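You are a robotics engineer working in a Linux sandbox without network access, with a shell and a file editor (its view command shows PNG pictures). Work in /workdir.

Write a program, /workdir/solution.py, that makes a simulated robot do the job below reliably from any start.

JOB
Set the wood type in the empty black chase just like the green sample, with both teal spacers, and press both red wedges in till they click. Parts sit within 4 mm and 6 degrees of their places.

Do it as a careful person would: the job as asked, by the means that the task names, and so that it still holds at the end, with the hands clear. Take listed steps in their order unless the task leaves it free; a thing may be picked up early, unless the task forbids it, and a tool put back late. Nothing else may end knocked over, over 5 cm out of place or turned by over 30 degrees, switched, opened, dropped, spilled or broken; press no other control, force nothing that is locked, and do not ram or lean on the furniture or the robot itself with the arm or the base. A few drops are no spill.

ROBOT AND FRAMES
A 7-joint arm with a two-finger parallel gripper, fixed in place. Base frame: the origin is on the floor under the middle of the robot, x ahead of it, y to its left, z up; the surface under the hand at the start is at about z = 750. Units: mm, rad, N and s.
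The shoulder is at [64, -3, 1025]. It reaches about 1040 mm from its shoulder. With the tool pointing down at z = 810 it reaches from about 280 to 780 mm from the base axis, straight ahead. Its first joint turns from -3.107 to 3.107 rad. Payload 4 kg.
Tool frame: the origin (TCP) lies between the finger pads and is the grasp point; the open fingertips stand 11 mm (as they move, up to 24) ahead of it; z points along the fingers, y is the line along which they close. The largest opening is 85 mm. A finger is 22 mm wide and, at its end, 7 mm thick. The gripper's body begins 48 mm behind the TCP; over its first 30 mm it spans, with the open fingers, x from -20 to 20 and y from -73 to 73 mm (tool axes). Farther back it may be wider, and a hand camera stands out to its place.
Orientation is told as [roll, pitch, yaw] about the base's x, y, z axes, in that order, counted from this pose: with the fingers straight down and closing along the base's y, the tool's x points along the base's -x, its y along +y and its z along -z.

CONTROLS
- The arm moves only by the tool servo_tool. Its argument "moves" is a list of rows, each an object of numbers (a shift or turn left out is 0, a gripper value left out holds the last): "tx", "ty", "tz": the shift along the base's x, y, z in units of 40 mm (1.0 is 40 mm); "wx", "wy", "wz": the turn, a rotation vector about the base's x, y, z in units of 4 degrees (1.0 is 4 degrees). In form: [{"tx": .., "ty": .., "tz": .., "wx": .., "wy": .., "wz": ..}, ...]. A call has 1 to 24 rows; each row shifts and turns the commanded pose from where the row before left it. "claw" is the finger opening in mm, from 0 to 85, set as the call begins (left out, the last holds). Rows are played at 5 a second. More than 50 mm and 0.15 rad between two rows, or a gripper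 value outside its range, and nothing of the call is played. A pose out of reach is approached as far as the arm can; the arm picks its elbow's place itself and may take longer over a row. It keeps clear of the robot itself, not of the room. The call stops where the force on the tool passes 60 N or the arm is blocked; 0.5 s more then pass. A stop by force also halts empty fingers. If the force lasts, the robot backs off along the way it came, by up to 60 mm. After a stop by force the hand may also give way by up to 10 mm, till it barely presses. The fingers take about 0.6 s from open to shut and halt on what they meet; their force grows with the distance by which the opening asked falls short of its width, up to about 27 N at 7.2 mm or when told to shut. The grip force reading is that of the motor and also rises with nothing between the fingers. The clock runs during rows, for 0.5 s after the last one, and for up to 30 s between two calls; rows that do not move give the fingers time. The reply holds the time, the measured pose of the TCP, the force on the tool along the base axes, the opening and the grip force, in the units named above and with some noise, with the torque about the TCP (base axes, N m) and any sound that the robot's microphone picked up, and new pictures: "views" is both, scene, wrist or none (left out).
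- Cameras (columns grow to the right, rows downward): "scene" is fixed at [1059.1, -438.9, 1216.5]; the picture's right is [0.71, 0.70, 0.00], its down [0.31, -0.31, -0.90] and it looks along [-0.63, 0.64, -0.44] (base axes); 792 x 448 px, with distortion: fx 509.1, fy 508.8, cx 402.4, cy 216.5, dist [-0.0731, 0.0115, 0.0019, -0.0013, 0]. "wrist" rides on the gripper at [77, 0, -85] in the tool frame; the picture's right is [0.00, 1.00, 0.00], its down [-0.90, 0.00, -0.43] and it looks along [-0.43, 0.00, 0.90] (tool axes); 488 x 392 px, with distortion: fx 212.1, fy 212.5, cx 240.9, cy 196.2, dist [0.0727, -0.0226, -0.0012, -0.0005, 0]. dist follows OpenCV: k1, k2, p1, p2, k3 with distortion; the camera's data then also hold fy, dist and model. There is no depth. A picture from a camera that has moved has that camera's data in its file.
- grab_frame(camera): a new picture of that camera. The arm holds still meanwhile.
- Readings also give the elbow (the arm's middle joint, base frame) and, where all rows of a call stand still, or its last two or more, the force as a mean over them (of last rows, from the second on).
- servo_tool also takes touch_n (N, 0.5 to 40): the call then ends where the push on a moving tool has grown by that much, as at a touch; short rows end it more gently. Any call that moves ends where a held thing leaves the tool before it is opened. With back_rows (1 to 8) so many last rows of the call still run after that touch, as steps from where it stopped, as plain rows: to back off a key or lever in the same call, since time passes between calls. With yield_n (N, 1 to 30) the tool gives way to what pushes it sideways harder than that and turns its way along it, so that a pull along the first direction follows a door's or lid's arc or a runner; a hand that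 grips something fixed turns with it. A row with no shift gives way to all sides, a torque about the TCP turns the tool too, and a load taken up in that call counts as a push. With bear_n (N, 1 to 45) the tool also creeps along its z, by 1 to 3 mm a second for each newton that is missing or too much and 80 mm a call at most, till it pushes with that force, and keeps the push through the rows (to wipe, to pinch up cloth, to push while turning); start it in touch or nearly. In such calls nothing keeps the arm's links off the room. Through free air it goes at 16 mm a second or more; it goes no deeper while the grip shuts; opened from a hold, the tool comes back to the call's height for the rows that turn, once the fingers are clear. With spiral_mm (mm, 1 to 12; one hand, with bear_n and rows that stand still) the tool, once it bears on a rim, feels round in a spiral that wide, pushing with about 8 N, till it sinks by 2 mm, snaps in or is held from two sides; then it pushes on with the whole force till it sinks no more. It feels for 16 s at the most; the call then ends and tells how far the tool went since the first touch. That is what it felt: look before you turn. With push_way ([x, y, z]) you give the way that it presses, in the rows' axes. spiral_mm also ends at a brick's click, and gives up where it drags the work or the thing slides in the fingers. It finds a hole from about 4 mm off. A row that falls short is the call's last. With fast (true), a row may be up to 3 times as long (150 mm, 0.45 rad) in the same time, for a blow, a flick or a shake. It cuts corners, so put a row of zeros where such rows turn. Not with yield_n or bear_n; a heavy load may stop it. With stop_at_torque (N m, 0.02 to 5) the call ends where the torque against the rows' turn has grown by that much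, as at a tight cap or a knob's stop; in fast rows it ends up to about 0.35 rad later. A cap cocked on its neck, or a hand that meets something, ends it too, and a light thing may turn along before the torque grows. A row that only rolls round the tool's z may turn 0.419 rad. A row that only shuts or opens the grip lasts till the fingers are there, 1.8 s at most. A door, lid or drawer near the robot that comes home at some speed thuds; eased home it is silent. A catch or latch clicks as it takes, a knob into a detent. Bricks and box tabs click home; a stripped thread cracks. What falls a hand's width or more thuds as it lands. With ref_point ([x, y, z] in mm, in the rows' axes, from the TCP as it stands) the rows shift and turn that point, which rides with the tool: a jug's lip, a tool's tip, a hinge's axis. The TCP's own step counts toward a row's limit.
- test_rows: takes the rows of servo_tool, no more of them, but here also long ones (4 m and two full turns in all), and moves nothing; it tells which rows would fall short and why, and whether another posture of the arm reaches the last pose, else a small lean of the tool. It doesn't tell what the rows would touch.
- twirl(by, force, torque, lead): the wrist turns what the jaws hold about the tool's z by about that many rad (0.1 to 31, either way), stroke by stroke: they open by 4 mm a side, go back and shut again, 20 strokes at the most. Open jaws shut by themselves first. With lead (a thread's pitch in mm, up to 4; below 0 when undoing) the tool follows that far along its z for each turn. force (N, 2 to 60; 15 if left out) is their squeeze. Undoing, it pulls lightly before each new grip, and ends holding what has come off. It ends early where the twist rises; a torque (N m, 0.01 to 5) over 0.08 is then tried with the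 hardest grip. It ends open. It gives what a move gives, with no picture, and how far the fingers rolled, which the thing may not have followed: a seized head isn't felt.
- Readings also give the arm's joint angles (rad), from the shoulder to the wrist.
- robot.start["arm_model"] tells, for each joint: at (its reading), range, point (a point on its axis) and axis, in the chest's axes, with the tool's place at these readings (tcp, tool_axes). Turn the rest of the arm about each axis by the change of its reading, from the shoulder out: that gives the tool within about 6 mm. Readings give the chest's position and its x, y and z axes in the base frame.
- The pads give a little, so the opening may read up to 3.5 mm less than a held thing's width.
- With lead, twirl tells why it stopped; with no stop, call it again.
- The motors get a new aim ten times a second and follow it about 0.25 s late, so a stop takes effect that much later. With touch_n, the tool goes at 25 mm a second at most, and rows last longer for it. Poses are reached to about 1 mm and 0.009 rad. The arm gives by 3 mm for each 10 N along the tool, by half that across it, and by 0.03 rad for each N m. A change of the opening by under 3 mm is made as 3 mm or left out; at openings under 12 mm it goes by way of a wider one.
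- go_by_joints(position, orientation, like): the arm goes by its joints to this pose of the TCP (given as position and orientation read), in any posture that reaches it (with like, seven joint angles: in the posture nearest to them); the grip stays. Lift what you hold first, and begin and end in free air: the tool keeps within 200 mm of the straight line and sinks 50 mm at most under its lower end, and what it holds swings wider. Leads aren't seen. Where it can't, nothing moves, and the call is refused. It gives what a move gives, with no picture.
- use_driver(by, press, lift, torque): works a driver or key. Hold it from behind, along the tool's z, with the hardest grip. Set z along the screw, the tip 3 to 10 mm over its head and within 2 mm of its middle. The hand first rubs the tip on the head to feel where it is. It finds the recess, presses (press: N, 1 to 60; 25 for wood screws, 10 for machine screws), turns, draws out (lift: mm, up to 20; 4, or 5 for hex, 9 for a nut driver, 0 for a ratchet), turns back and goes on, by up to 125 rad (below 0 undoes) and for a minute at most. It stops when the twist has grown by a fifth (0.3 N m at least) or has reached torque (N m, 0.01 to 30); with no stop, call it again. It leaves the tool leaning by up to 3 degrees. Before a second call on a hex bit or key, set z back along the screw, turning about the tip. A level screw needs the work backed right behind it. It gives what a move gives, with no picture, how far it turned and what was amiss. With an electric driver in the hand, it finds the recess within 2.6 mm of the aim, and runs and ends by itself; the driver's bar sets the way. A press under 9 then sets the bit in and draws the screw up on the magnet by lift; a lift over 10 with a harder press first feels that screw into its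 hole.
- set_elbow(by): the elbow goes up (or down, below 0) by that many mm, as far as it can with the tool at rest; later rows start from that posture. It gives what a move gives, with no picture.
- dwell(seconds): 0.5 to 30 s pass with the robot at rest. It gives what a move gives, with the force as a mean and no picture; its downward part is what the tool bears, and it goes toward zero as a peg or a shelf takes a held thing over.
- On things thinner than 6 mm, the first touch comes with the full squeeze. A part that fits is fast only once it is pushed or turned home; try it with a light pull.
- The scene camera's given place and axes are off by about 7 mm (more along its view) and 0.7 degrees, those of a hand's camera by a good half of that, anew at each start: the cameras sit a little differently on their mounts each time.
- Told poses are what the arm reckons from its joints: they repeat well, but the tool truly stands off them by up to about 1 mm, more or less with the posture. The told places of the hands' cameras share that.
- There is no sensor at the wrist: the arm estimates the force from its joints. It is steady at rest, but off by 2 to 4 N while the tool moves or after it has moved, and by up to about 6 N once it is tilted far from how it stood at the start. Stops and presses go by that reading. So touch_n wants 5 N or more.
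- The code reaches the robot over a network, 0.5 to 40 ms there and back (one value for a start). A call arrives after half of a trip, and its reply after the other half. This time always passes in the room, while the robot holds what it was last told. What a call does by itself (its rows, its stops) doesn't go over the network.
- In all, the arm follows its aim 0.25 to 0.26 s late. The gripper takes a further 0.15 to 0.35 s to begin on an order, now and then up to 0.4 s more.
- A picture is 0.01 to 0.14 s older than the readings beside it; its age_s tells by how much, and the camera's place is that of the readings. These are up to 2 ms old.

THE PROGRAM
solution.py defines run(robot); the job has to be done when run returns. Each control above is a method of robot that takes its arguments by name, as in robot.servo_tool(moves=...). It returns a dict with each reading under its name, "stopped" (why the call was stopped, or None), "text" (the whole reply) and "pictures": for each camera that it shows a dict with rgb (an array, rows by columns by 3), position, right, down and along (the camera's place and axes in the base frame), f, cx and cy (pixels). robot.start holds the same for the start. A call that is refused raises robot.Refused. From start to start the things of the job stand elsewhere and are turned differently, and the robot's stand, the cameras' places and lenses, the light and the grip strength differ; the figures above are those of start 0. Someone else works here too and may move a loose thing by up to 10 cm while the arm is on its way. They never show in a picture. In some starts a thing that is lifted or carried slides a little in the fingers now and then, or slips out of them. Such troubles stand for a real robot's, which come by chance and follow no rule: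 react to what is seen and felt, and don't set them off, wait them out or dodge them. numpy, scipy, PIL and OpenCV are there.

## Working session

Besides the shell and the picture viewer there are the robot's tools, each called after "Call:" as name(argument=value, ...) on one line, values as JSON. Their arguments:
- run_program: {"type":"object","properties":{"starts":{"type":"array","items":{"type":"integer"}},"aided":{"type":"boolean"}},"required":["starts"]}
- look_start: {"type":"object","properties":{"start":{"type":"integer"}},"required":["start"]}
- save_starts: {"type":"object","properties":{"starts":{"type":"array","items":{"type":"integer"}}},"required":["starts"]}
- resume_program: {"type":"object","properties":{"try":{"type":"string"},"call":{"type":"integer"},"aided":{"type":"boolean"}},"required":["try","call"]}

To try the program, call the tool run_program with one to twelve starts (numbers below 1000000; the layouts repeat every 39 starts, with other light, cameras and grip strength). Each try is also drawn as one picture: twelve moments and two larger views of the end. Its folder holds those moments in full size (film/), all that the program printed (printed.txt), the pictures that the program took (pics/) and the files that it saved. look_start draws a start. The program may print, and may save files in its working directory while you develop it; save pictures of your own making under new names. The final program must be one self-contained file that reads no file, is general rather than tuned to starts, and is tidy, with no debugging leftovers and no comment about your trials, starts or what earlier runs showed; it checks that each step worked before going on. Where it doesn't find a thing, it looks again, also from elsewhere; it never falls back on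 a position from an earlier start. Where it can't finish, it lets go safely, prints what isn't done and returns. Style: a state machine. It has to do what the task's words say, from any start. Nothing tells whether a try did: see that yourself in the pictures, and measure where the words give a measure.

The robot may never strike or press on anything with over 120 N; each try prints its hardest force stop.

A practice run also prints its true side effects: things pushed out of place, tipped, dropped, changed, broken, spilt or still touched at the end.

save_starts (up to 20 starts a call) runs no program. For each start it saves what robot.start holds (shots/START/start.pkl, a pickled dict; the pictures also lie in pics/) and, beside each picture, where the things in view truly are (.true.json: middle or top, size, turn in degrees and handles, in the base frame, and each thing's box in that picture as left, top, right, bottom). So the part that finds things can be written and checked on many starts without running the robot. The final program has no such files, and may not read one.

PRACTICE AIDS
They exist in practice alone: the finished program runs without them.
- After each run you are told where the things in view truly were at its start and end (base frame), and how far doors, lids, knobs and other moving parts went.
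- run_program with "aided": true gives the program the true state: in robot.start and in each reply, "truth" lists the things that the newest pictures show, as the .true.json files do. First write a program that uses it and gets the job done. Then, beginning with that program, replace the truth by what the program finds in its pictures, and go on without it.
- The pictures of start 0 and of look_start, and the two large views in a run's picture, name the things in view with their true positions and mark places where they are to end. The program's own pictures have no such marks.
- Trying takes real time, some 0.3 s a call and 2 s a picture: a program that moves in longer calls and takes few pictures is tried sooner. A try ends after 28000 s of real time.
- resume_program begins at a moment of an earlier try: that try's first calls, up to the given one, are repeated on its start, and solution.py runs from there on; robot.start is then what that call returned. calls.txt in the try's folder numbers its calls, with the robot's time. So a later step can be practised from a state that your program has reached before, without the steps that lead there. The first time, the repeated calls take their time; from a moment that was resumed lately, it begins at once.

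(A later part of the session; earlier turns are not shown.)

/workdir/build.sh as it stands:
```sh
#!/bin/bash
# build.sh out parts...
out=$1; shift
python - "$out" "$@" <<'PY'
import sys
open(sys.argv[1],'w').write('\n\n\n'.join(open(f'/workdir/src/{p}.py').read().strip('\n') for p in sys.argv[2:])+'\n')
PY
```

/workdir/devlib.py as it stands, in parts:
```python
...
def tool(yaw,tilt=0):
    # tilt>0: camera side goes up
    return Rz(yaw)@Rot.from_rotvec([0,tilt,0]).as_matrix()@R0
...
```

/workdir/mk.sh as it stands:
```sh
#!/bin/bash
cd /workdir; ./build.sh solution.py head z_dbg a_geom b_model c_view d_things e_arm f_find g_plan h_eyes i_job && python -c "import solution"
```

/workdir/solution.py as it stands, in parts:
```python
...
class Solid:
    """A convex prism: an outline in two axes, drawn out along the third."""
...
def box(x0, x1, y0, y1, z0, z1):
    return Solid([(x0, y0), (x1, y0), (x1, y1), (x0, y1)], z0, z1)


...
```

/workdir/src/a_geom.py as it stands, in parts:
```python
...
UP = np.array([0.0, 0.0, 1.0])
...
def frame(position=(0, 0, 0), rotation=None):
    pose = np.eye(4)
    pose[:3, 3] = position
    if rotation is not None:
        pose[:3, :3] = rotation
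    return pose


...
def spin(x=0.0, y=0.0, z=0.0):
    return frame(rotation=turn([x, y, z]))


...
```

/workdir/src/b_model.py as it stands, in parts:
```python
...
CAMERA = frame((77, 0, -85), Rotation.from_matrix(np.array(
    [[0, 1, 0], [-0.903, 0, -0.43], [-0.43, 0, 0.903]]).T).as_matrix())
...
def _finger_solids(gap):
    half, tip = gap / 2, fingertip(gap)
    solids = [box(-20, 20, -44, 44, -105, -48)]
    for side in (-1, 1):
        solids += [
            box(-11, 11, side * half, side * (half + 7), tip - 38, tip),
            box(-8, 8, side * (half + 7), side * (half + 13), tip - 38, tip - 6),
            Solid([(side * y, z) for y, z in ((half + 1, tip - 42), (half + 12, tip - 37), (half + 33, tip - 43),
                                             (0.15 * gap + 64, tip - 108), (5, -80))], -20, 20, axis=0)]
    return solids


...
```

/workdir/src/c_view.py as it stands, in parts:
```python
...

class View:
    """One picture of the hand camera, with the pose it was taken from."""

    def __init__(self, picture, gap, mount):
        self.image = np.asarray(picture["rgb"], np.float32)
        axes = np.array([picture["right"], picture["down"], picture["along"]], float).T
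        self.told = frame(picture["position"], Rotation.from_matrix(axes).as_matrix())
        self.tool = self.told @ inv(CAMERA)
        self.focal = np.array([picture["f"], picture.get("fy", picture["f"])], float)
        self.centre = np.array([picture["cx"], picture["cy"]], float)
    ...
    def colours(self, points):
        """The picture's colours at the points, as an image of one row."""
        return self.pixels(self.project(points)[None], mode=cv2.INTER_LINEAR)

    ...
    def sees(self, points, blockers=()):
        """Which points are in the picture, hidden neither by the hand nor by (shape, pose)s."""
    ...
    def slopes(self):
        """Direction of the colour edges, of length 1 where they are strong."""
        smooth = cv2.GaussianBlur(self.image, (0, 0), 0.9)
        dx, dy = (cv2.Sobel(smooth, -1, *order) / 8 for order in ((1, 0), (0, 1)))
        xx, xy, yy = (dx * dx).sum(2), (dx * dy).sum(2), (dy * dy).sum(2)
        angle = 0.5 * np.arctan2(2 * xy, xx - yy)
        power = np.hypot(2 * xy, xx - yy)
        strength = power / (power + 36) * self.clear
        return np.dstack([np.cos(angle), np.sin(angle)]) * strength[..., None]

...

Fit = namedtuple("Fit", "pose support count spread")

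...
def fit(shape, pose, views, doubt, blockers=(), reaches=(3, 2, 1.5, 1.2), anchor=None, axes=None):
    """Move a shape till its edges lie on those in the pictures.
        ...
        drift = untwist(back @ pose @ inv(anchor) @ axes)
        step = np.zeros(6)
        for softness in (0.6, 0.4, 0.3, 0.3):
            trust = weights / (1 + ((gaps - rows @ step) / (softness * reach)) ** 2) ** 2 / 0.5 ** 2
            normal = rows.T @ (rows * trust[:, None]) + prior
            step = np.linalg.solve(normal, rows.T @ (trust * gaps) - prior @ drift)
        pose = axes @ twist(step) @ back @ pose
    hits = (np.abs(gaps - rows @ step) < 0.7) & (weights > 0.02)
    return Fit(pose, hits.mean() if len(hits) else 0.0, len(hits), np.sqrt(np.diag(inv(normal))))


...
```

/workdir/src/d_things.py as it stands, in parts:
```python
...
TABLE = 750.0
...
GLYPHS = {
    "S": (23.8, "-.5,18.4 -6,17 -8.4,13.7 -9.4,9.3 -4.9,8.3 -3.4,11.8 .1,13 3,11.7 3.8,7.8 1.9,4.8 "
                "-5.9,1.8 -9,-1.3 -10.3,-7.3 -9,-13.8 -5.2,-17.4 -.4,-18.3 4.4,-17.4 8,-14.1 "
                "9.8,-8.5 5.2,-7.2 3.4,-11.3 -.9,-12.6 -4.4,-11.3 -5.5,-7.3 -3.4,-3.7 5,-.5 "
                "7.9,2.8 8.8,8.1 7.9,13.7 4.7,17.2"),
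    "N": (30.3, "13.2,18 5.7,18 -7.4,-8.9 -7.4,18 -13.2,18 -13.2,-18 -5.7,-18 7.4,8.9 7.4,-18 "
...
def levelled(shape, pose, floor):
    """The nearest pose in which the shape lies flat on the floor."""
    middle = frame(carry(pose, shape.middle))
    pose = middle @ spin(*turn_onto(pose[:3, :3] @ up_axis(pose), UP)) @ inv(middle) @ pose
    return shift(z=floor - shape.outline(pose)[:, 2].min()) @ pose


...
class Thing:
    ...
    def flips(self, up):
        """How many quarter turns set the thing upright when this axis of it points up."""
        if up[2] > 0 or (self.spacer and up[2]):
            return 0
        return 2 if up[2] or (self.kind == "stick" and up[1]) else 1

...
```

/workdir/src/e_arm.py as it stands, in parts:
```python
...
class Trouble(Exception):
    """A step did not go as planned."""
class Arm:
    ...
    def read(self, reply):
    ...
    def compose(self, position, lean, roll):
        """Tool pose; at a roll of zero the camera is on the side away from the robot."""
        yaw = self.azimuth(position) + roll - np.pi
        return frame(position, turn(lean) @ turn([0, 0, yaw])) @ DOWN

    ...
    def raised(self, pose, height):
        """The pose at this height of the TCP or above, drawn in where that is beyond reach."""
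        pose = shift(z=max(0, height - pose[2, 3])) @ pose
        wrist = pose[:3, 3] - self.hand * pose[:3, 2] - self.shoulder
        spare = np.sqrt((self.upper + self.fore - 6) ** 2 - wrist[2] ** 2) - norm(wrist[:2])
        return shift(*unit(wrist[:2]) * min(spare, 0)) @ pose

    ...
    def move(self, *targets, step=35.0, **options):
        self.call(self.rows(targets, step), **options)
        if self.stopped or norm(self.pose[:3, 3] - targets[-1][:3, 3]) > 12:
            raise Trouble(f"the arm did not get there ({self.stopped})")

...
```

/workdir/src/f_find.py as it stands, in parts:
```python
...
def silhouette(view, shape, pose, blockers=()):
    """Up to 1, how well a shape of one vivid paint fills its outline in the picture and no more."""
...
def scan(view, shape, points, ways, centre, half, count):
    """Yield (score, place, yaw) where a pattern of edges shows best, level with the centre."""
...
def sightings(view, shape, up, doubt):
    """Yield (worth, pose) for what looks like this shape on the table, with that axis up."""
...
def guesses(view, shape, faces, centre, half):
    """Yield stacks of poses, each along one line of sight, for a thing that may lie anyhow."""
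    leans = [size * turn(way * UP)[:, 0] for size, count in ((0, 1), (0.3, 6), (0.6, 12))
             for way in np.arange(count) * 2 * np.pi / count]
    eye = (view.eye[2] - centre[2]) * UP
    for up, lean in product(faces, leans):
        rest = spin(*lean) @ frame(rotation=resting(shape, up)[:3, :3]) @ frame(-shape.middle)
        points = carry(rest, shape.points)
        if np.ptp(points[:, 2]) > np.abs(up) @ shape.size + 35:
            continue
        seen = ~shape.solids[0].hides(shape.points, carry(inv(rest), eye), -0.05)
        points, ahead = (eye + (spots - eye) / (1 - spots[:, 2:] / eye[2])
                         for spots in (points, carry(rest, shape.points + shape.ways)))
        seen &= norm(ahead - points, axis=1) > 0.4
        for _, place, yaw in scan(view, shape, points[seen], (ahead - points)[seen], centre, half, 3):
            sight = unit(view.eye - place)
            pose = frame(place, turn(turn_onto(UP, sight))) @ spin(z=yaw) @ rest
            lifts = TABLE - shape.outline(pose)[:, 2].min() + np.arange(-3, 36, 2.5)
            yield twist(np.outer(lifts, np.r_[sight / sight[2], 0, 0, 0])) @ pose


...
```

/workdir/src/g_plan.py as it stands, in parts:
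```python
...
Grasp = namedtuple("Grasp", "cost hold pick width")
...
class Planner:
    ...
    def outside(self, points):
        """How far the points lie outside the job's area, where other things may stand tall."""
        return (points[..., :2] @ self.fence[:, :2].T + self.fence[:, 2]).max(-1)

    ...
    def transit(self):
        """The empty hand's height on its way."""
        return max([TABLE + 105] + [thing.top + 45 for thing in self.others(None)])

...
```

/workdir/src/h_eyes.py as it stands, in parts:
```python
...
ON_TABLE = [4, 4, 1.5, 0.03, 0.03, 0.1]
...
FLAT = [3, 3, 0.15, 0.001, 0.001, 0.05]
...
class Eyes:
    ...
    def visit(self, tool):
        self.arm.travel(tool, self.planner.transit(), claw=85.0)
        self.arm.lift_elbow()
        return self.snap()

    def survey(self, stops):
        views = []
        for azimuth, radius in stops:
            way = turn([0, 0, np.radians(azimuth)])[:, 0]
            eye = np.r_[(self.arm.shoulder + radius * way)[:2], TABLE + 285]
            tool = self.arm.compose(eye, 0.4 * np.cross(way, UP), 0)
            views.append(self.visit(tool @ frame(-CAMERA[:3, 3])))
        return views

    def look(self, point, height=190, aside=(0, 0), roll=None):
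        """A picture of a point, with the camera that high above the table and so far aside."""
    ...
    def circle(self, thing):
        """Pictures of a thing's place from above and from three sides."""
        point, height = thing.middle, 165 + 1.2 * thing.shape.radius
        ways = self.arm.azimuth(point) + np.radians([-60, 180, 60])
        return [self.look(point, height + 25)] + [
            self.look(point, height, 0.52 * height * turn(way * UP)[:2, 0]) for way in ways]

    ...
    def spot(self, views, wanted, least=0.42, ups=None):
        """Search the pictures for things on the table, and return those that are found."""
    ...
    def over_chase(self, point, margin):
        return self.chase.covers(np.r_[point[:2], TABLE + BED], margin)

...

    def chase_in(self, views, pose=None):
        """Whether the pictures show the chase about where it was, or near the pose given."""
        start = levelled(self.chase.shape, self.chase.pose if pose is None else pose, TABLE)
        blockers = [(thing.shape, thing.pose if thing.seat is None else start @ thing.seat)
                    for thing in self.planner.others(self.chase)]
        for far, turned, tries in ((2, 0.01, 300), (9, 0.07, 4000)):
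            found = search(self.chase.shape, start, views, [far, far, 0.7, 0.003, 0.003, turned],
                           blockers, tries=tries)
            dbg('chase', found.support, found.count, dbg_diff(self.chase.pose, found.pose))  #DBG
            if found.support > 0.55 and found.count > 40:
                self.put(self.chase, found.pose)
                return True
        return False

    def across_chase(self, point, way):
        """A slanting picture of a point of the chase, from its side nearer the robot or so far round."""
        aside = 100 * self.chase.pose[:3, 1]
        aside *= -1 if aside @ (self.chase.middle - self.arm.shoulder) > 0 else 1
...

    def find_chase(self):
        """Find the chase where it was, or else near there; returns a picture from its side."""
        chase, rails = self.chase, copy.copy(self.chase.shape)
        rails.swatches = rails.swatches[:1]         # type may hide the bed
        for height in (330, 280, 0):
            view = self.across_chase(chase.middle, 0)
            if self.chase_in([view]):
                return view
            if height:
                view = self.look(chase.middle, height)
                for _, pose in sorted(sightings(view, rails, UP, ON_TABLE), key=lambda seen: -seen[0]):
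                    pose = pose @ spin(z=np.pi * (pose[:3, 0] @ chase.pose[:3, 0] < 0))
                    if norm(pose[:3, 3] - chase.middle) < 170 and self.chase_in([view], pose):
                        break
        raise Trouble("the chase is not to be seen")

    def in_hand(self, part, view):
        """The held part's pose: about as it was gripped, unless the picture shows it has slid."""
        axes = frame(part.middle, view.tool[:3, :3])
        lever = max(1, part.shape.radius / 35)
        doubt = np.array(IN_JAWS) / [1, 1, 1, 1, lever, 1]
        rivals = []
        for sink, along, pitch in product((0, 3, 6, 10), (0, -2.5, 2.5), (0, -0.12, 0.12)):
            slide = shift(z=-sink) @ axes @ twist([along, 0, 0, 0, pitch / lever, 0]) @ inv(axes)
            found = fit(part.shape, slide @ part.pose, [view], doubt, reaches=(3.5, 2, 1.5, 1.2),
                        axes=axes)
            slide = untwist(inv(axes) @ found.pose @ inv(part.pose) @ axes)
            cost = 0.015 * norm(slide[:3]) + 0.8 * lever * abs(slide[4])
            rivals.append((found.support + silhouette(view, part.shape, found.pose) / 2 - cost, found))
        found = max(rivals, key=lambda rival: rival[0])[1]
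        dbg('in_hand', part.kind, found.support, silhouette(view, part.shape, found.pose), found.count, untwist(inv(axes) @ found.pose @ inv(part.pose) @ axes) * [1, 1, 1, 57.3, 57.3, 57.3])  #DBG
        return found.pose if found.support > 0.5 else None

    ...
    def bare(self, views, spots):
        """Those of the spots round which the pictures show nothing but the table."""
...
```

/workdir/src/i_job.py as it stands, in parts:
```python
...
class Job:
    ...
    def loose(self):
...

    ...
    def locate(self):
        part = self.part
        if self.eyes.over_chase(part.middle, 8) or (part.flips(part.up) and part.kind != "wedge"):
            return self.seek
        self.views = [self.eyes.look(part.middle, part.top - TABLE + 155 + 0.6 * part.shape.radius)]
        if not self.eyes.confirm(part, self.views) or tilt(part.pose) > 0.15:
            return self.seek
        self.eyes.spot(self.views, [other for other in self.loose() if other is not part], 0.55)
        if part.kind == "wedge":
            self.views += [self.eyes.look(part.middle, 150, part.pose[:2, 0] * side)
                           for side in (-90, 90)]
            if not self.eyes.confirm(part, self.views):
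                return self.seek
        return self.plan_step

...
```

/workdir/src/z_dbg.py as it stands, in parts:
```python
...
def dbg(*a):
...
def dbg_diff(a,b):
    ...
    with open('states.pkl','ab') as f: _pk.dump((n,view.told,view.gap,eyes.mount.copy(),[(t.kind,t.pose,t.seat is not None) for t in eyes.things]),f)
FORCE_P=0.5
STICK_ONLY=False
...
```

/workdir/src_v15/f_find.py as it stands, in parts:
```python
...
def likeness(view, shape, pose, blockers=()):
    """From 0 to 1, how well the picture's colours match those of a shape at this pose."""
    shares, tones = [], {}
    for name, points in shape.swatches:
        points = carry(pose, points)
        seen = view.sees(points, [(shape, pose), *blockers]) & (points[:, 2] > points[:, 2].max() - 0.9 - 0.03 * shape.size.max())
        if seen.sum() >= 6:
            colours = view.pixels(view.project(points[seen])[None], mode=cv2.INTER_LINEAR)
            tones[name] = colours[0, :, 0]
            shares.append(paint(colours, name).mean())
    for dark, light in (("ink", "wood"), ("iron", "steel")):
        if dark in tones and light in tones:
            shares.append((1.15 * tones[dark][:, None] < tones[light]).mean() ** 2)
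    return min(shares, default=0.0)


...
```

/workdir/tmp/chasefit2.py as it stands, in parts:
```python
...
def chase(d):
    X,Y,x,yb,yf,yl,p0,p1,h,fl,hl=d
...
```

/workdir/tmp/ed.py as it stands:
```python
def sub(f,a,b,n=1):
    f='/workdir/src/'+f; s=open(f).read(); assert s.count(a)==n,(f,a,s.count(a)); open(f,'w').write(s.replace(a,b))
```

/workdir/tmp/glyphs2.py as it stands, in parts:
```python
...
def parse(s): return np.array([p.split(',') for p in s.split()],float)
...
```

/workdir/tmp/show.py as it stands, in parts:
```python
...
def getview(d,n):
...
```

```bash
cd /workdir && python - <<'E'
exec(open('/workdir/tmp/ed.py').read())
s=open('src/h_eyes.py').read()
a=s.index('        for height in (330, 280, 0):'); b=s.index('    def in_hand(')
s=s[:a]+'''        view = self.across_chase(chase.middle, 0)
        if self.chase_in([view], least=0.76):
            return view
        view = self.look(chase.middle, 310)
        worth, pose = max((seen for seen in sightings(view, rails, UP, ON_TABLE)
                           if norm(seen[1][:3, 3] - chase.middle) < 170),
                          key=lambda seen: seen[0], default=(0, None))
        dbg('refind', worth, worth and dbg_diff(chase.pose, pose))  #DBG
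        if worth > 0.3:
            self.chase_in([view], pose @ spin(z=np.pi * (pose[:3, 0] @ chase.pose[:3, 0] < 0)))
        view = self.across_chase(chase.middle, 0.3)
        if not self.chase_in([view]):
            raise Trouble("the chase is not to be seen")
        return view

'''+s[b:]
open('src/h_eyes.py','w').write(s)
sub('h_eyes.py','def chase_in(self, views, pose=None):','def chase_in(self, views, pose=None, least=0.55):')
sub('h_eyes.py','if found.support > 0.55 and found.count > 40:','if found.support > least and found.count > 40:')
E
./mk.sh; for r in 80 84 85; do echo == $r; grep "^== \|TROUBLE\|^seat stick\|^drop" runs/019_start$r/debug.txt | awk '/^== /{printf "%s:%s ",substr($2,1,4),$3; next} {print "\n   "$0}' | sed 's/choo:[A-Za-z]* //g; s/appr:[A-Za-z]* //g; s/insp:[A-Za-z]* //g; s/carr:[A-Za-z]* //g' | cut -c1-260 | grep -v "^   drop" ; done
```

```text
== 80
surv:None cali:None take:None read:None loca:S plan:S grip:S inse:S 
veri:S loca:N plan:N grip:N inse:N 
veri:N loca:E plan:E grip:E inse:E 
veri:E loca:D plan:D grip:D 
   TROUBLE forced drop 
reco:D seek:D seek:D plan:D grip:D inse:D 
veri:D revi:D loca:R plan:R grip:R 
   TROUBLE forced drop 
reco:R seek:R plan:R grip:R inse:R 
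veri:R revi:R loca:A plan:A grip:A 
   TROUBLE forced drop 
reco:A seek:A plan:A grip:A inse:A 
veri:A revi:A loca:G plan:G grip:G inse:G 
veri:G loca:block plan:block grip:block set_:block loca:block plan:block grip:block inse:block 
veri:block revi:block loca:stick plan:stick grip:stick 
   TROUBLE forced drop 
reco:stick seek:stick plan:stick grip:stick set_:stick revi:stick loca:stick seek:stick surv:stick take:stick loca:stick seek:stick plan:stick grip:stick set_:stick loca:stick seek:stick surv:stick take:stick loca:stick seek:stick surv:stick take:stick loca:st
veri:stick 
   seat stick 1.55 [0.4 -1.2 0.3 0.0 0.0 -0.1]
revi:stick 
   seat stick 0.81 [0.3 0.2 -0.3 -0.2 0.1 0.1]
loca:wedge plan:wedge grip:wedge set_:wedge loca:wedge plan:wedge grip:wedge 
   TROUBLE forced drop 
reco:wedge seek:wedge plan:wedge grip:wedge set_:wedge revi:wedge 
   seat stick 1.13 [0.7 -0.3 0.3 -0.1 -0.1 0.3]
loca:wedge plan:wedge grip:wedge inse:wedge 
veri:wedge revi:wedge 
   seat stick 2.87 [0.9 0.2 0.3 1.7 1.0 0.4]
loca:wedge plan:wedge grip:wedge set_:wedge loca:wedge plan:wedge grip:wedge 
   TROUBLE forced drop 
reco:wedge seek:wedge plan:wedge grip:wedge set_:wedge revi:wedge 
   seat stick 0.65 [0.1 0.2 -0.3 -0.1 -0.1 -0.0]
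loca:wedge plan:wedge grip:wedge set_:wedge loca:wedge plan:wedge grip:wedge inse:wedge 
veri:wedge revi:wedge 
   seat stick 0.38 [0.2 0.0 -0.0 -0.1 -0.1 -0.1]
pres:wedge pres:wedge revi:wedge 
   seat stick 0.51 [0.1 -0.1 0.1 -0.2 -0.1 -0.1]
pres:wedge fini:wedge 
== 84
surv:None cali:None take:None read:None loca:S plan:S grip:S 
   TROUBLE forced drop 
reco:S seek:S plan:S grip:S inse:S 

   TROUBLE the S met something on its way in 
reco:S seek:S plan:S revi:S loca:N plan:N grip:N 
   TROUBLE forced drop 
reco:N seek:N plan:N grip:N set_:N revi:N loca:N seek:N plan:N grip:N 
   TROUBLE the arm did not get there (stopped in row 15: the held thing left the tool; the commanded pose is now the measured one) 
reco:N seek:N plan:N grip:N inse:N 
veri:N revi:N loca:E plan:E grip:E 
   TROUBLE forced drop 
reco:E seek:E plan:E grip:E set_:E revi:E loca:E seek:E plan:E grip:E set_:E loca:E seek:E plan:E grip:E set_:E loca:E seek:E plan:E grip:E inse:E 
veri:E loca:D plan:D grip:D 
   TROUBLE forced drop 
reco:D seek:D seek:D plan:D grip:D inse:D 
veri:D revi:D loca:R plan:R grip:R inse:R 
veri:R loca:A plan:A grip:A inse:A 
veri:A loca:G plan:G grip:G 
   TROUBLE forced drop 
reco:G seek:G plan:G grip:G inse:G 
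veri:G revi:G loca:block plan:block grip:block 
   TROUBLE forced drop 
reco:block seek:block plan:block grip:block inse:block 
veri:block revi:block loca:stick plan:stick grip:stick inse:stick 
veri:stick 
   seat stick 2.08 [-0.1 -1.7 -0.4 0.0 -0.0 0.2]
revi:stick 
   seat stick 2.63 [0.1 -0.6 -0.5 2.1 0.7 0.6]
loca:wedge plan:wedge grip:wedge 
   TROUBLE forced drop 
reco:wedge seek:wedge plan:wedge grip:wedge set_:wedge revi:wedge 
   seat stick 2.70 [0.3 -1.1 0.1 1.7 0.4 0.5]
loca:wedge plan:wedge grip:wedge inse:wedge 
veri:wedge revi:wedge 
   seat stick 2.22 [0.5 0.4 0.3 2.0 0.8 0.2]
loca:wedge plan:wedge grip:wedge set_:wedge loca:wedge plan:wedge grip:wedge 
   TROUBLE forced drop 
reco:wedge seek:wedge plan:wedge grip:wedge inse:wedge 
veri:wedge revi:wedge 
   seat stick 2.86 [0.9 0.5 0.4 2.2 1.0 0.3]
pres:wedge pres:wedge revi:wedge 
   seat stick 0.56 [0.2 -0.1 0.4 0.0 -0.0 0.0]
pres:wedge fini:wedge 
== 85
surv:None cali:None take:None read:None loca:S plan:S grip:S inse:S 
veri:S loca:N plan:N grip:N 
   TROUBLE forced drop 
reco:N seek:N seek:N plan:N grip:N inse:N 
veri:N revi:N loca:E plan:E grip:E 
   TROUBLE the arm did not get there (stopped in row 12: the held thing left the tool; the commanded pose is now the measured one) 
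reco:E seek:E plan:E grip:E 
   TROUBLE forced drop 
reco:E seek:E plan:E grip:E inse:E 
veri:E revi:E loca:D plan:D grip:D 
   TROUBLE forced drop 
reco:D seek:D plan:D grip:D inse:D 
veri:D revi:D loca:R plan:R grip:R 
   TROUBLE forced drop 
reco:R seek:R plan:R grip:R inse:R 
veri:R revi:R loca:A plan:A grip:A inse:A 
veri:A loca:G plan:G grip:G 
   TROUBLE forced drop 
reco:G seek:G seek:G plan:G grip:G inse:G 
veri:G revi:G loca:block plan:block grip:block 
   TROUBLE forced drop 
reco:block seek:block seek:block plan:block grip:block inse:block 
veri:block revi:block loca:stick plan:stick grip:stick inse:stick 
veri:stick 
   seat stick 2.53 [-1.0 -2.2 -0.1 -0.1 -0.1 0.0]
revi:stick 
   seat stick 2.48 [0.0 -2.4 0.1 0.0 0.1 0.0]
loca:wedge plan:wedge grip:wedge set_:wedge loca:wedge plan:wedge grip:wedge 
   TROUBLE forced drop 
reco:wedge seek:wedge plan:wedge grip:wedge set_:wedge revi:wedge 
   seat stick 2.63 [-0.0 -2.5 0.0 0.0 0.1 -0.1]
loca:wedge plan:wedge grip:wedge inse:wedge 
veri:wedge revi:wedge 
   seat stick 0.68 [-0.4 0.0 0.3 -0.1 -0.1 0.1]
loca:wedge plan:wedge grip:wedge set_:wedge loca:wedge plan:wedge grip:wedge 
   TROUBLE forced drop 
reco:wedge seek:wedge seek:wedge plan:wedge grip:wedge 
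   TROUBLE the arm did not get there (stopped in row 14: the held thing left the tool; the commanded pose is now the measured one) 
reco:wedge seek:wedge plan:wedge grip:wedge set_:wedge revi:wedge 
   seat stick 0.39 [-0.2 -0.0 0.3 0.0 0.0 -0.1]
loca:wedge plan:wedge grip:wedge set_:wedge loca:wedge plan:wedge grip:wedge inse:wedge 
veri:wedge revi:wedge 
   seat stick 0.57 [0.3 -0.2 0.1 -0.1 -0.1 0.1]
pres:wedge pres:wedge revi:wedge 
   seat stick 1.14 [0.8 -0.5 -0.2 0.0 0.1 -0.1]
pres:wedge fini:wedge 
```

```bash
cd /workdir && awk '/^== recover stick/{p=1} /^== verify stick/{p=0} p' runs/019_start80/debug.txt | grep -v "^measure [A-Zb]\|^seat\|^spot" | awk '/ hunt/{h++; if(h>2) next} !/ hunt/{h=0} {print}' | cut -c1-170 | awk '/^snap/{printf "s%s ",$2; next} {print}' | head -120; awk '/^== inspect S/{p=1} /^== locate N/{p=0} p' runs/019_start84/debug.txt | grep -v " hunt" | cut -c1-220
```

```text
== recover stick
== seek stick
s78 s79 s80 s81  hunt 0.68 worth 0.41 sup 0.88 looks 0.84 [545.5 235.0 773.5] [0.0 1.0 -0.0] 0.85 -77.56
 hunt 0.64 worth 0.18 sup 0.53 looks 0.72 [544.4 233.9 777.1] [-0.0 0.0 1.0] 24.46 102.33
measure stick 4 FREE sup 0.51 0.88 1100 worst 0.80 col 1.00 d [0.1 0.2 0.1 -0.0 -0.1 0.2]
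== plan_step stick
plan -2.48 False 31.00 [-26.7 19.3 10.0 -83.8 -38.9 38.9] [365.4 418.8 854.4 -35.2 84.9 35.2]
== approach stick
s82 measure stick 5 FREE sup 0.46 0.91 1288 worst 0.81 col 1.00 d [-0.1 -0.3 -0.1 -0.2 -0.1 0.1]
== grip stick
grip 19.90 [-0.8 -0.8 -0.3 -0.0 0.1 0.0] [0.1 -0.4 0.9]
== carry stick
== inspect stick
s83 in_hand stick 0.93 0.97 204 [-1.1 0.9 1.7 -0.5 0.2 0.4]
== set_down stick
set_down [0.9 -0.3 -0.5 -0.1 0.1 -0.2] None [0.0 -1.7 0.9]
== choose stick
== review stick
s84 chase 0.94 328 [-0.6 0.1 -0.0 -0.0 -0.3 -0.1]
chase 0.94 328 [-0.0 0.0 -0.0 -0.0 -0.0 -0.0]
== choose stick
== locate stick
== seek stick
s85 s86 s87 s88  hunt 0.13 worth 0.00 sup 0.38 looks 0.01 [420.1 495.8 790.3] [0.0 1.0 0.0] 26.61 56.95
 hunt 0.11 worth 0.00 sup 0.38 looks 0.01 [421.5 497.9 787.0] [-0.0 1.0 -0.0] 17.97 -123.08
== survey stick
s89 s90 s91 s92 s93 s94 s95 s96 s97 s98 s99 s100 s101 s102 s103 s104 s105 s106 s107 s108 == take_stock stick
== choose stick
== locate stick
== seek stick
s109 s110 s111 s112  hunt 1.05 worth 0.69 sup 0.98 looks 0.97 [446.8 324.1 756.8] [-0.0 1.0 0.0] 1.22 121.69
 hunt 0.93 worth 0.69 sup 0.98 looks 0.97 [446.8 324.1 756.8] [0.0 1.0 0.0] 1.24 121.70
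measure stick 4 flat sup 0.97 0.98 1056 worst 0.97 col 1.00 d [-0.0 -0.1 0.1 -0.8 0.0 -0.0]
== plan_step stick
plan -2.85 False 36.00 [25.3 20.2 10.0 41.8 100.9 100.9] [377.4 434.5 854.4 46.7 -80.9 46.7]
== approach stick
s113 measure stick 5 flat sup 0.94 0.95 1231 worst 0.90 col 1.00 d [-0.0 -0.0 0.1 0.0 0.0 0.0]
== grip stick
grip 19.90 [0.3 0.3 -0.6 0.5 -0.1 0.2] [-0.5 0.3 1.0]
== carry stick
== inspect stick
s114 in_hand stick 0.92 0.94 204 [-1.7 1.4 2.1 -0.1 0.3 -0.4]
== set_down stick
set_down [-1.0 -0.2 -1.0 0.3 -0.3 0.1] None [-1.1 -1.2 -0.6]
== choose stick
== locate stick
== seek stick
s115 s116 s117 s118  hunt 0.10 worth 0.00 sup 0.29 looks 0.00 [401.1 497.6 820.9] [-0.0 -0.0 1.0] 22.96 -123.01
 hunt 0.10 worth 0.00 sup 0.28 looks 0.00 [399.7 496.8 824.0] [0.0 0.0 1.0] 23.22 57.01
== survey stick
s119 s120 s121 s122 s123 s124 s125 s126 s127 s128 == take_stock stick
== choose stick
== locate stick
== seek stick
s129 s130 s131 s132  hunt 0.11 worth 0.00 sup 0.33 looks 0.00 [399.0 496.2 803.5] [0.0 1.0 -0.0] 24.23 57.36
 hunt 0.10 worth 0.00 sup 0.33 looks 0.00 [395.2 490.1 821.8] [0.0 0.0 1.0] 22.94 56.44
== survey stick
s133 s134 s135 s136 s137 s138 s139 s140 s141 s142 s143 s144 s145 s146 s147 s148 s149 s150 s151 s152 == take_stock stick
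== choose stick
== locate stick
s153 measure stick 1 flat sup 1.00 1.00 184 worst 1.00 col 1.00 d [0.2 -0.2 -0.1 -0.0 0.0 -0.0]
== plan_step stick
plan 0.15 True 29.80 [8.0 0.0 34.7 0.0 0.0 180.0] [562.7 270.6 754.8 -0.1 -0.1 -63.1]
== approach stick
s154 measure stick 2 flat sup 0.98 0.98 368 worst 1.00 col 1.00 d [0.0 -0.2 -0.0 -0.0 -0.0 -0.1]
== grip stick
grip 14.00 [0.8 0.0 -0.8 0.1 0.2 -0.3] [-0.3 -1.3 1.5]
== carry stick
== inspect stick
s155 in_hand stick 0.90 0.72 143 [0.1 1.1 -0.4 0.1 0.4 -0.1]
chase 0.78 269 [-0.2 0.1 -0.3 -0.0 0.1 -0.1]
== insert stick
drop 14.71
leg [5.7 -3.9 15.5 0.2 0.1 -0.3] [-0.3 -0.5 0.3] None [-0.3 -2.1 0.6]
leg [6.4 -1.0 15.1 0.1 0.1 0.2] [0.5 1.0 0.6] None [-3.6 -2.6 1.1]
leg [6.1 -1.8 17.0 0.3 0.1 0.3] [0.1 -0.2 -1.3] None [-0.8 -1.5 0.2]
leg [6.1 -1.9 15.1 0.0 -5.7 -0.3] [-0.1 -0.3 0.6] None [-0.3 -1.6 0.3]
leg [-1.2 -1.6 16.7 -0.3 -5.7 -0.2] [1.7 -0.7 -0.9] None [1.9 -4.5 0.7]
== inspect S
snap 25 cpu 37.53
in_hand S 0.81 1.00 243 [-1.4 -0.3 -0.0 0.2 0.4 -0.5]
chase 0.80 194 [-0.2 -0.6 0.2 0.0 -0.0 -0.1]
== insert S
drop 1.54
REPLY stopped in row 5: the held thing left the tool; the commanded pose is now the measured one None t 152.80 [530.5 309.8 808.3] 5.50
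leg [2.8 -2.9 19.4 -0.0 0.2 0.0] [-0.6 -0.4 -17.8] None [-2.1 -0.8 -1.1]
TROUBLE the S met something on its way in 
== recover S
== seek S
snap 26 cpu 38.11
snap 27 cpu 38.15
snap 28 cpu 38.19
snap 29 cpu 38.22
measure S 4 flat sup 0.92 0.92 910 worst 0.91 col 1.00 d [0.8 -0.0 0.1 -0.1 -2.0 -0.0]
== plan_step S
measure S 4 flat sup 0.92 0.92 910 worst 0.91 col 1.00 d [0.0 0.0 0.0 -0.0 -0.0 0.0]
measure S 4 flat sup 0.72 0.72 893 worst 0.69 col 1.00 d [0.2 -0.1 0.2 -0.0 -0.0 0.0]
ends S [(0.915, 910), (0.725, 893)]
chase 0.92 1827 [0.3 0.5 -0.4 -0.0 0.0 0.0]
measure S 4 flat sup 0.92 0.92 894 worst 0.92 col 1.00 d [1.7 -2.0 -0.1 0.0 0.0 -0.3]
seat S 2.75 [1.7 -2.0 -0.1 0.0 0.0 -0.3]
== choose S
== review S
snap 30 cpu 50.86
chase 0.99 451 [-0.4 0.3 0.0 0.0 0.0 0.1]
chase 0.99 451 [0.0 0.0 0.0 0.0 0.0 0.0]
measure S 1 flat sup 0.92 0.94 178 worst 0.94 col 1.00 d [1.8 -1.8 0.1 -0.0 0.0 -0.0]
seat S 2.54 [1.8 -1.8 0.1 -0.0 0.0 -0.0]
== choose S
```

```bash
cd /workdir && ls runs/019_start80/pics | grep png | sed -n '83,87p'; grep -n grab_frame runs/019_start80/calls.txt | sed -n '83,84p'; n=$(grep grab_frame runs/019_start80/calls.txt | sed -n '83p' | cut -d' ' -f1); sed -n "$((n-2)),$((n+8))p" runs/019_start80/calls.txt; python - <<'E'
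exec(open('/workdir/tmp/show.py').read().split("if __name__")[0])
d='/workdir/runs/019_start80'
for n in (83,84,114,115):
    v=getview(d,n); print(n,v.tool[:3,3],v.tool[:3,2],v.tool[:3,0])
E
python tmp/show.py 019_start80 1 1 83 84 85 114
```

```text
325_wrist.png
329_wrist.png
335_wrist.png
342_wrist.png
344_wrist.png
294:294 646.1 s grab_frame
300:300 662.2 s grab_frame
292 641.2 s servo_tool
293 646.1 s servo_tool
294 646.1 s grab_frame
295 650.1 s servo_tool
296 652.0 s servo_tool
297 655.1 s servo_tool
298 659.6 s servo_tool
299 662.2 s set_elbow
300 662.2 s grab_frame
301 668.9 s servo_tool
302 668.9 s grab_frame
83 [358.026 438.891 916.197] [ 0.452 -0.456 -0.767] [ 0.54  -0.545  0.642]
84 [512.571 300.154 862.593] [ 0.268 -0.078 -0.96 ] [-0.042 -0.997  0.069]
114 [354.597 435.565 915.439] [ 0.607 -0.359 -0.709] [ 0.613 -0.355  0.706]
115 [319.588 449.484 967.17 ] [ 0.154 -0.12  -0.981] [ 0.88  -0.435  0.192]
```

View /workdir/tmp/a.png

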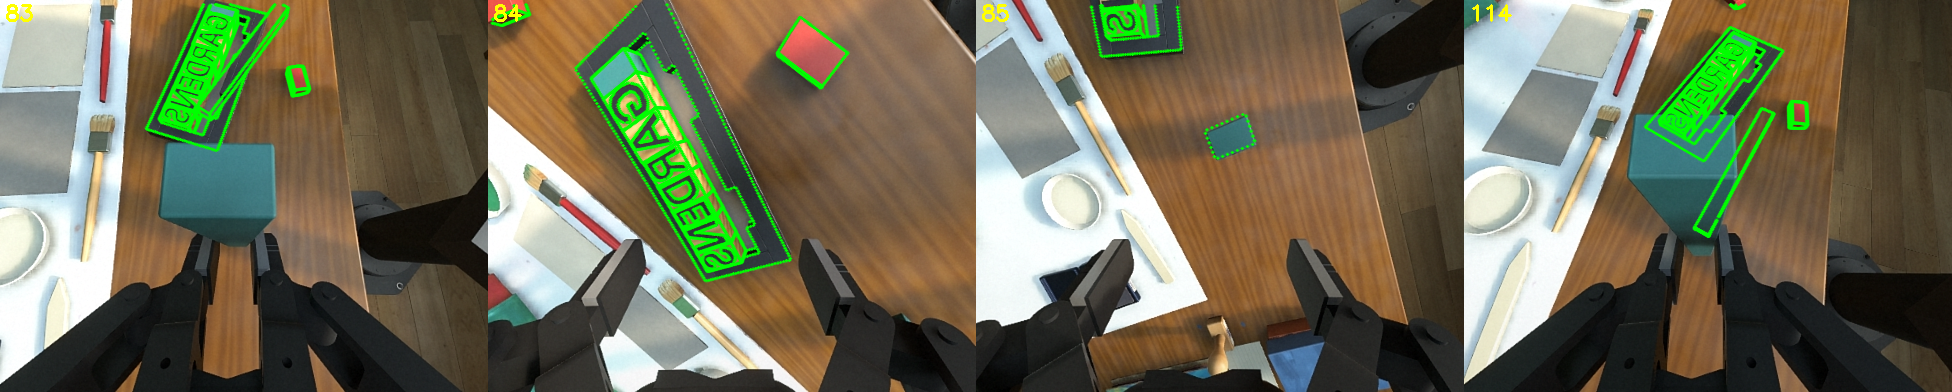

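```bash
cd /workdir && python - <<'E'
exec(open('/workdir/tmp/ed.py').read())
sub('i_job.py','''        if self.eyes.over_chase(part.middle, 8) or (part.flips(part.up) and part.kind != "wedge"):
            return self.seek
        self.views = [self.eyes.look(part.middle, part.top - TABLE + 155 + 0.6 * part.shape.radius)]
''','''        if self.eyes.over_chase(part.middle, 8):
            return self.seek
        if part.kind in GLYPHS and part.flips(part.up):
            self.views = self.eyes.circle(part)
        else:
            height = part.top - TABLE + 155 + 0.6 * part.shape.radius
            self.views = [self.eyes.look(part.middle, height)]
''')
sub('i_job.py','self.eyes.spot(self.views, [other for other in self.loose() if other is not part], 0.55)','self.eyes.spot(self.views[:1], [other for other in self.loose() if other is not part], 0.55)')
sub('h_eyes.py','''            tool = self.arm.compose(eye, 0.4 * np.cross(way, UP), 0)
            views.append(self.visit(tool @ frame(-CAMERA[:3, 3])))
''','''            tool = self.arm.compose(eye, 0.4 * np.cross(way, UP), 0) @ frame(-CAMERA[:3, 3])
            views.append(self.visit(self.arm.raised(tool, self.planner.transit())))
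''')
E
./mk.sh; python - <<'E'
exec(open('/workdir/tmp/show.py').read().split("if __name__")[0])
d='/workdir/runs/019_start80'
for n in (1,2,8): print(getview(d,n).tool[:3,3])
E
```

```text
[ 710.502 -116.631  925.589]
[715.376  90.543 925.973]
[294.913 373.61  925.964]
```

```bash
cd /workdir && cat build.sh && cat > final.sh <<'E'
#!/bin/bash
cd /workdir; ./build.sh tmp/full.py head a_geom b_model c_view d_things e_arm f_find g_plan h_eyes i_job && grep -v '#DBG$' tmp/full.py > ${1:-solution.py} && python -c "import ast,sys; ast.parse(open('${1:-solution.py}').read())"
E
chmod +x final.sh; ./final.sh tmp/final.py; wc tmp/final.py; awk 'length>100{print FNR": "length": "$0}' tmp/final.py; python - <<'E'
import ast,re,collections
s=open('/workdir/tmp/final.py').read(); t=ast.parse(s)
words=collections.Counter(re.findall(r'[A-Za-z_][A-Za-z_0-9]*',s))
names=set()
for n in ast.walk(t):
    if isinstance(n,(ast.FunctionDef,ast.ClassDef)): names.add(n.name)
    if isinstance(n,ast.Name) and isinstance(n.ctx,ast.Store): names.add(n.id)
    if isinstance(n,ast.Attribute) and isinstance(n.ctx,ast.Store): names.add(n.attr)
    if isinstance(n,ast.alias): names.add(n.asname or n.name)
print([n for n in names if words[n]<2])
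for f in ast.walk(t):
    if isinstance(f,ast.FunctionDef):
        st={n.id for n in ast.walk(f) if isinstance(n,ast.Name) and isinstance(n.ctx,ast.Store)}|{a.arg for a in f.args.args}
        ld={n.id for n in ast.walk(f) if isinstance(n,ast.Name) and isinstance(n.ctx,ast.Load)}
        if st-ld-{'_','self'}: print(f.name,st-ld-{'_','self'})
print('spread',words['spread'],'count',words['count'])
E
```

```text
#!/bin/bash
# build.sh out parts...
out=$1; shift
python - "$out" "$@" <<'PY'
import sys
open(sys.argv[1],'w').write('\n\n\n'.join(open(f'/workdir/src/{p}.py').read().strip('\n') for p in sys.argv[2:])+'\n')
PY
 1787 10245 85509 tmp/final.py
206: 113:             Solid([(side * y, z) for y, z in ((half + 1, tip - 42), (half + 12, tip - 37), (half + 33, tip - 43),
207: 104:                                              (0.15 * gap + 64, tip - 108), (5, -80))], -20, 20, axis=0)]
341: 104:         dy, dx = (cv2.Sobel(np.log(colours.clip(0) + 30), -1, *order) / 8 for order in ((1, 0), (0, 1)))
375: 101:     chosen = np.flatnonzero(view.sees(points, [(shape, pose), *blockers]) & ~(shape.inked & grazing))
530: 102:     """Pose of a shape that lies on the plane z = 0, over the origin, with this axis of its own up."""
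713: 102:         stops = [self.raised(pose, height) for pose in (self.pose, target) if pose[2, 3] < height - 2]
785: 103:     return fit(shape, pose, [view], [0.7, 0.7, 0.7, 0.002, 0.002, 0.002], blockers, (1.5, 1.2)).support
849: 102:         for _, place, yaw in scan(view, shape, points[seen], (ahead - points)[seen], centre, half, 3):
951: 103:                 yield axis, Grasp(cost + 8 * abs(sway), tips @ back, tips @ spin(x=sway) @ back, width)
1245: 104:         flat = fit(shape, levelled(shape, free.pose, floor), views, FLAT, blockers, (4, 3, 2, 1.5, 1.2))
1282: 105:         """A slanting picture of a point of the chase, from its side nearer the robot or so far round."""
1317: 103:             rivals.append((found.support + silhouette(view, part.shape, found.pose) / 2 - cost, found))
1334: 104:         doubt = np.r_[4, 4, 4, np.minimum(0.2, 24 / np.sqrt(shape.size @ shape.size - shape.size ** 2))]
1457: 101:             self.planner.spots = self.eyes.bare(self.views, spots[self.planner.outside(spots) < -15])
[]
spread 1 count 20
```

```bash
cd /workdir && python - <<'E'
exec(open('/workdir/tmp/ed.py').read())
sub('b_model.py','''    for side in (-1, 1):
        solids += [
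            box(-11, 11, side * half, side * (half + 7), tip - 38, tip),
            box(-8, 8, side * (half + 7), side * (half + 13), tip - 38, tip - 6),
            Solid([(side * y, z) for y, z in ((half + 1, tip - 42), (half + 12, tip - 37), (half + 33, tip - 43),
                                             (0.15 * gap + 64, tip - 108), (5, -80))], -20, 20, axis=0)]
''','''    linkage = [(half + 1, tip - 42), (half + 12, tip - 37), (half + 33, tip - 43),
               (0.15 * gap + 64, tip - 108), (5, -80)]
    for side in (-1, 1):
        solids += [box(-11, 11, side * half, side * (half + 7), tip - 38, tip),
                   box(-8, 8, side * (half + 7), side * (half + 13), tip - 38, tip - 6),
                   Solid([(side * y, z) for y, z in linkage], -20, 20, axis=0)]
''')
sub('c_view.py','''        dy, dx = (cv2.Sobel(np.log(colours.clip(0) + 30), -1, *order) / 8 for order in ((1, 0), (0, 1)))
''','''        dy, dx = gradients(np.log(colours.clip(0) + 30))
''')
sub('c_view.py','''        smooth = cv2.GaussianBlur(self.image, (0, 0), 0.9)
        dx, dy = (cv2.Sobel(smooth, -1, *order) / 8 for order in ((1, 0), (0, 1)))
''','''        dx, dy = gradients(cv2.GaussianBlur(self.image, (0, 0), 0.9))
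''')
sub('c_view.py','''class View:
''','''def gradients(image):
    """How an image changes from column to column, and from row to row."""
    return cv2.Sobel(image, -1, 1, 0) / 8, cv2.Sobel(image, -1, 0, 1) / 8


class View:
''')
sub('c_view.py','''    chosen = np.flatnonzero(view.sees(points, [(shape, pose), *blockers]) & ~(shape.inked & grazing))
''','''    seen = view.sees(points, [(shape, pose), *blockers])
    chosen = np.flatnonzero(seen & ~(shape.inked & grazing))
''')
sub('c_view.py','Fit = namedtuple("Fit", "pose support count spread")','# count: how many edge points are in view; support: the share of them that the pictures show.\nFit = namedtuple("Fit", "pose support count")')
sub('c_view.py',', len(hits), np.sqrt(np.diag(inv(normal))))',', len(hits))')
sub('d_things.py','"""Pose of a shape that lies on the plane z = 0, over the origin, with this axis of its own up."""','"""Pose of a shape that lies at the origin on the plane z = 0, with this axis of it up."""')
sub('e_arm.py','''        stops = [self.raised(pose, height) for pose in (self.pose, target) if pose[2, 3] < height - 2]
        self.move(*stops, target, **options)''','''        low = [pose for pose in (self.pose, target) if pose[2, 3] < height - 2]
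        self.move(*(self.raised(pose, height) for pose in low), target, **options)''')
sub('f_find.py','''    return fit(shape, pose, [view], [0.7, 0.7, 0.7, 0.002, 0.002, 0.002], blockers, (1.5, 1.2)).support''','''    return fit(shape, pose, [view], [0.7] * 3 + [0.002] * 3, blockers, (1.5, 1.2)).support''')
sub('f_find.py','''        seen &= norm(ahead - points, axis=1) > 0.4
        for _, place, yaw in scan(view, shape, points[seen], (ahead - points)[seen], centre, half, 3):''','''        ways = ahead - points
        seen &= norm(ways, axis=1) > 0.4
        for _, place, yaw in scan(view, shape, points[seen], ways[seen], centre, half, 3):''')
sub('g_plan.py','''                yield axis, Grasp(cost + 8 * abs(sway), tips @ back, tips @ spin(x=sway) @ back, width)''','''                pick = tips @ spin(x=sway) @ back
                yield axis, Grasp(cost + 8 * abs(sway), tips @ back, pick, width)''')
sub('h_eyes.py','''        flat = fit(shape, levelled(shape, free.pose, floor), views, FLAT, blockers, (4, 3, 2, 1.5, 1.2))
''','''        flat = fit(shape, levelled(shape, free.pose, floor), views, FLAT, blockers,
                   reaches=(4, 3, 2, 1.5, 1.2))
''')
sub('h_eyes.py','"""A slanting picture of a point of the chase, from its side nearer the robot or so far round."""','"""A slanting picture of a point of the chase, from its near side or that far round."""')
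sub('h_eyes.py','''            rivals.append((found.support + silhouette(view, part.shape, found.pose) / 2 - cost, found))
''','''            worth = found.support + silhouette(view, part.shape, found.pose) / 2
            rivals.append((worth - cost, found))
''')
sub('h_eyes.py','''        doubt = np.r_[4, 4, 4, np.minimum(0.2, 24 / np.sqrt(shape.size @ shape.size - shape.size ** 2))]
''','''        levers = np.sqrt(shape.size @ shape.size - shape.size ** 2) / 2
        doubt = np.r_[4, 4, 4, np.minimum(0.2, 12 / levers)]
''')
sub('i_job.py','''            self.planner.spots = self.eyes.bare(self.views, spots[self.planner.outside(spots) < -15])
''','''            inside = self.planner.outside(spots) < -15
            self.planner.spots = self.eyes.bare(self.views, spots[inside])
''')
sub('z_dbg.py','FORCE_P=0.5','FORCE_P=0.0')
s=open('src/head.py').read()
open('src/head.py','w').write('''"""Set wood type in a chase after a sample, and lock it up with two wedges.

The hand camera finds every thing by fitting a model of its edges to the pictures. The order of
the type is read from the sample. Each part is looked at before it is gripped, in the jaws, and
in its place; one that has moved or fallen is searched for and, if need be, set upright again.
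The class Job at the end is the state machine. Units are mm, rad and N; poses are 4 x 4 matrices.
"""

'''+s)
E
./final.sh tmp/final.py; awk 'length>100{print FNR": "length": "$0}' tmp/final.py; ./mk.sh; grep -n "^FORCE\|^STICK" solution.py
```

```text
37:FORCE_P=0.0
38:STICK_ONLY=False
```

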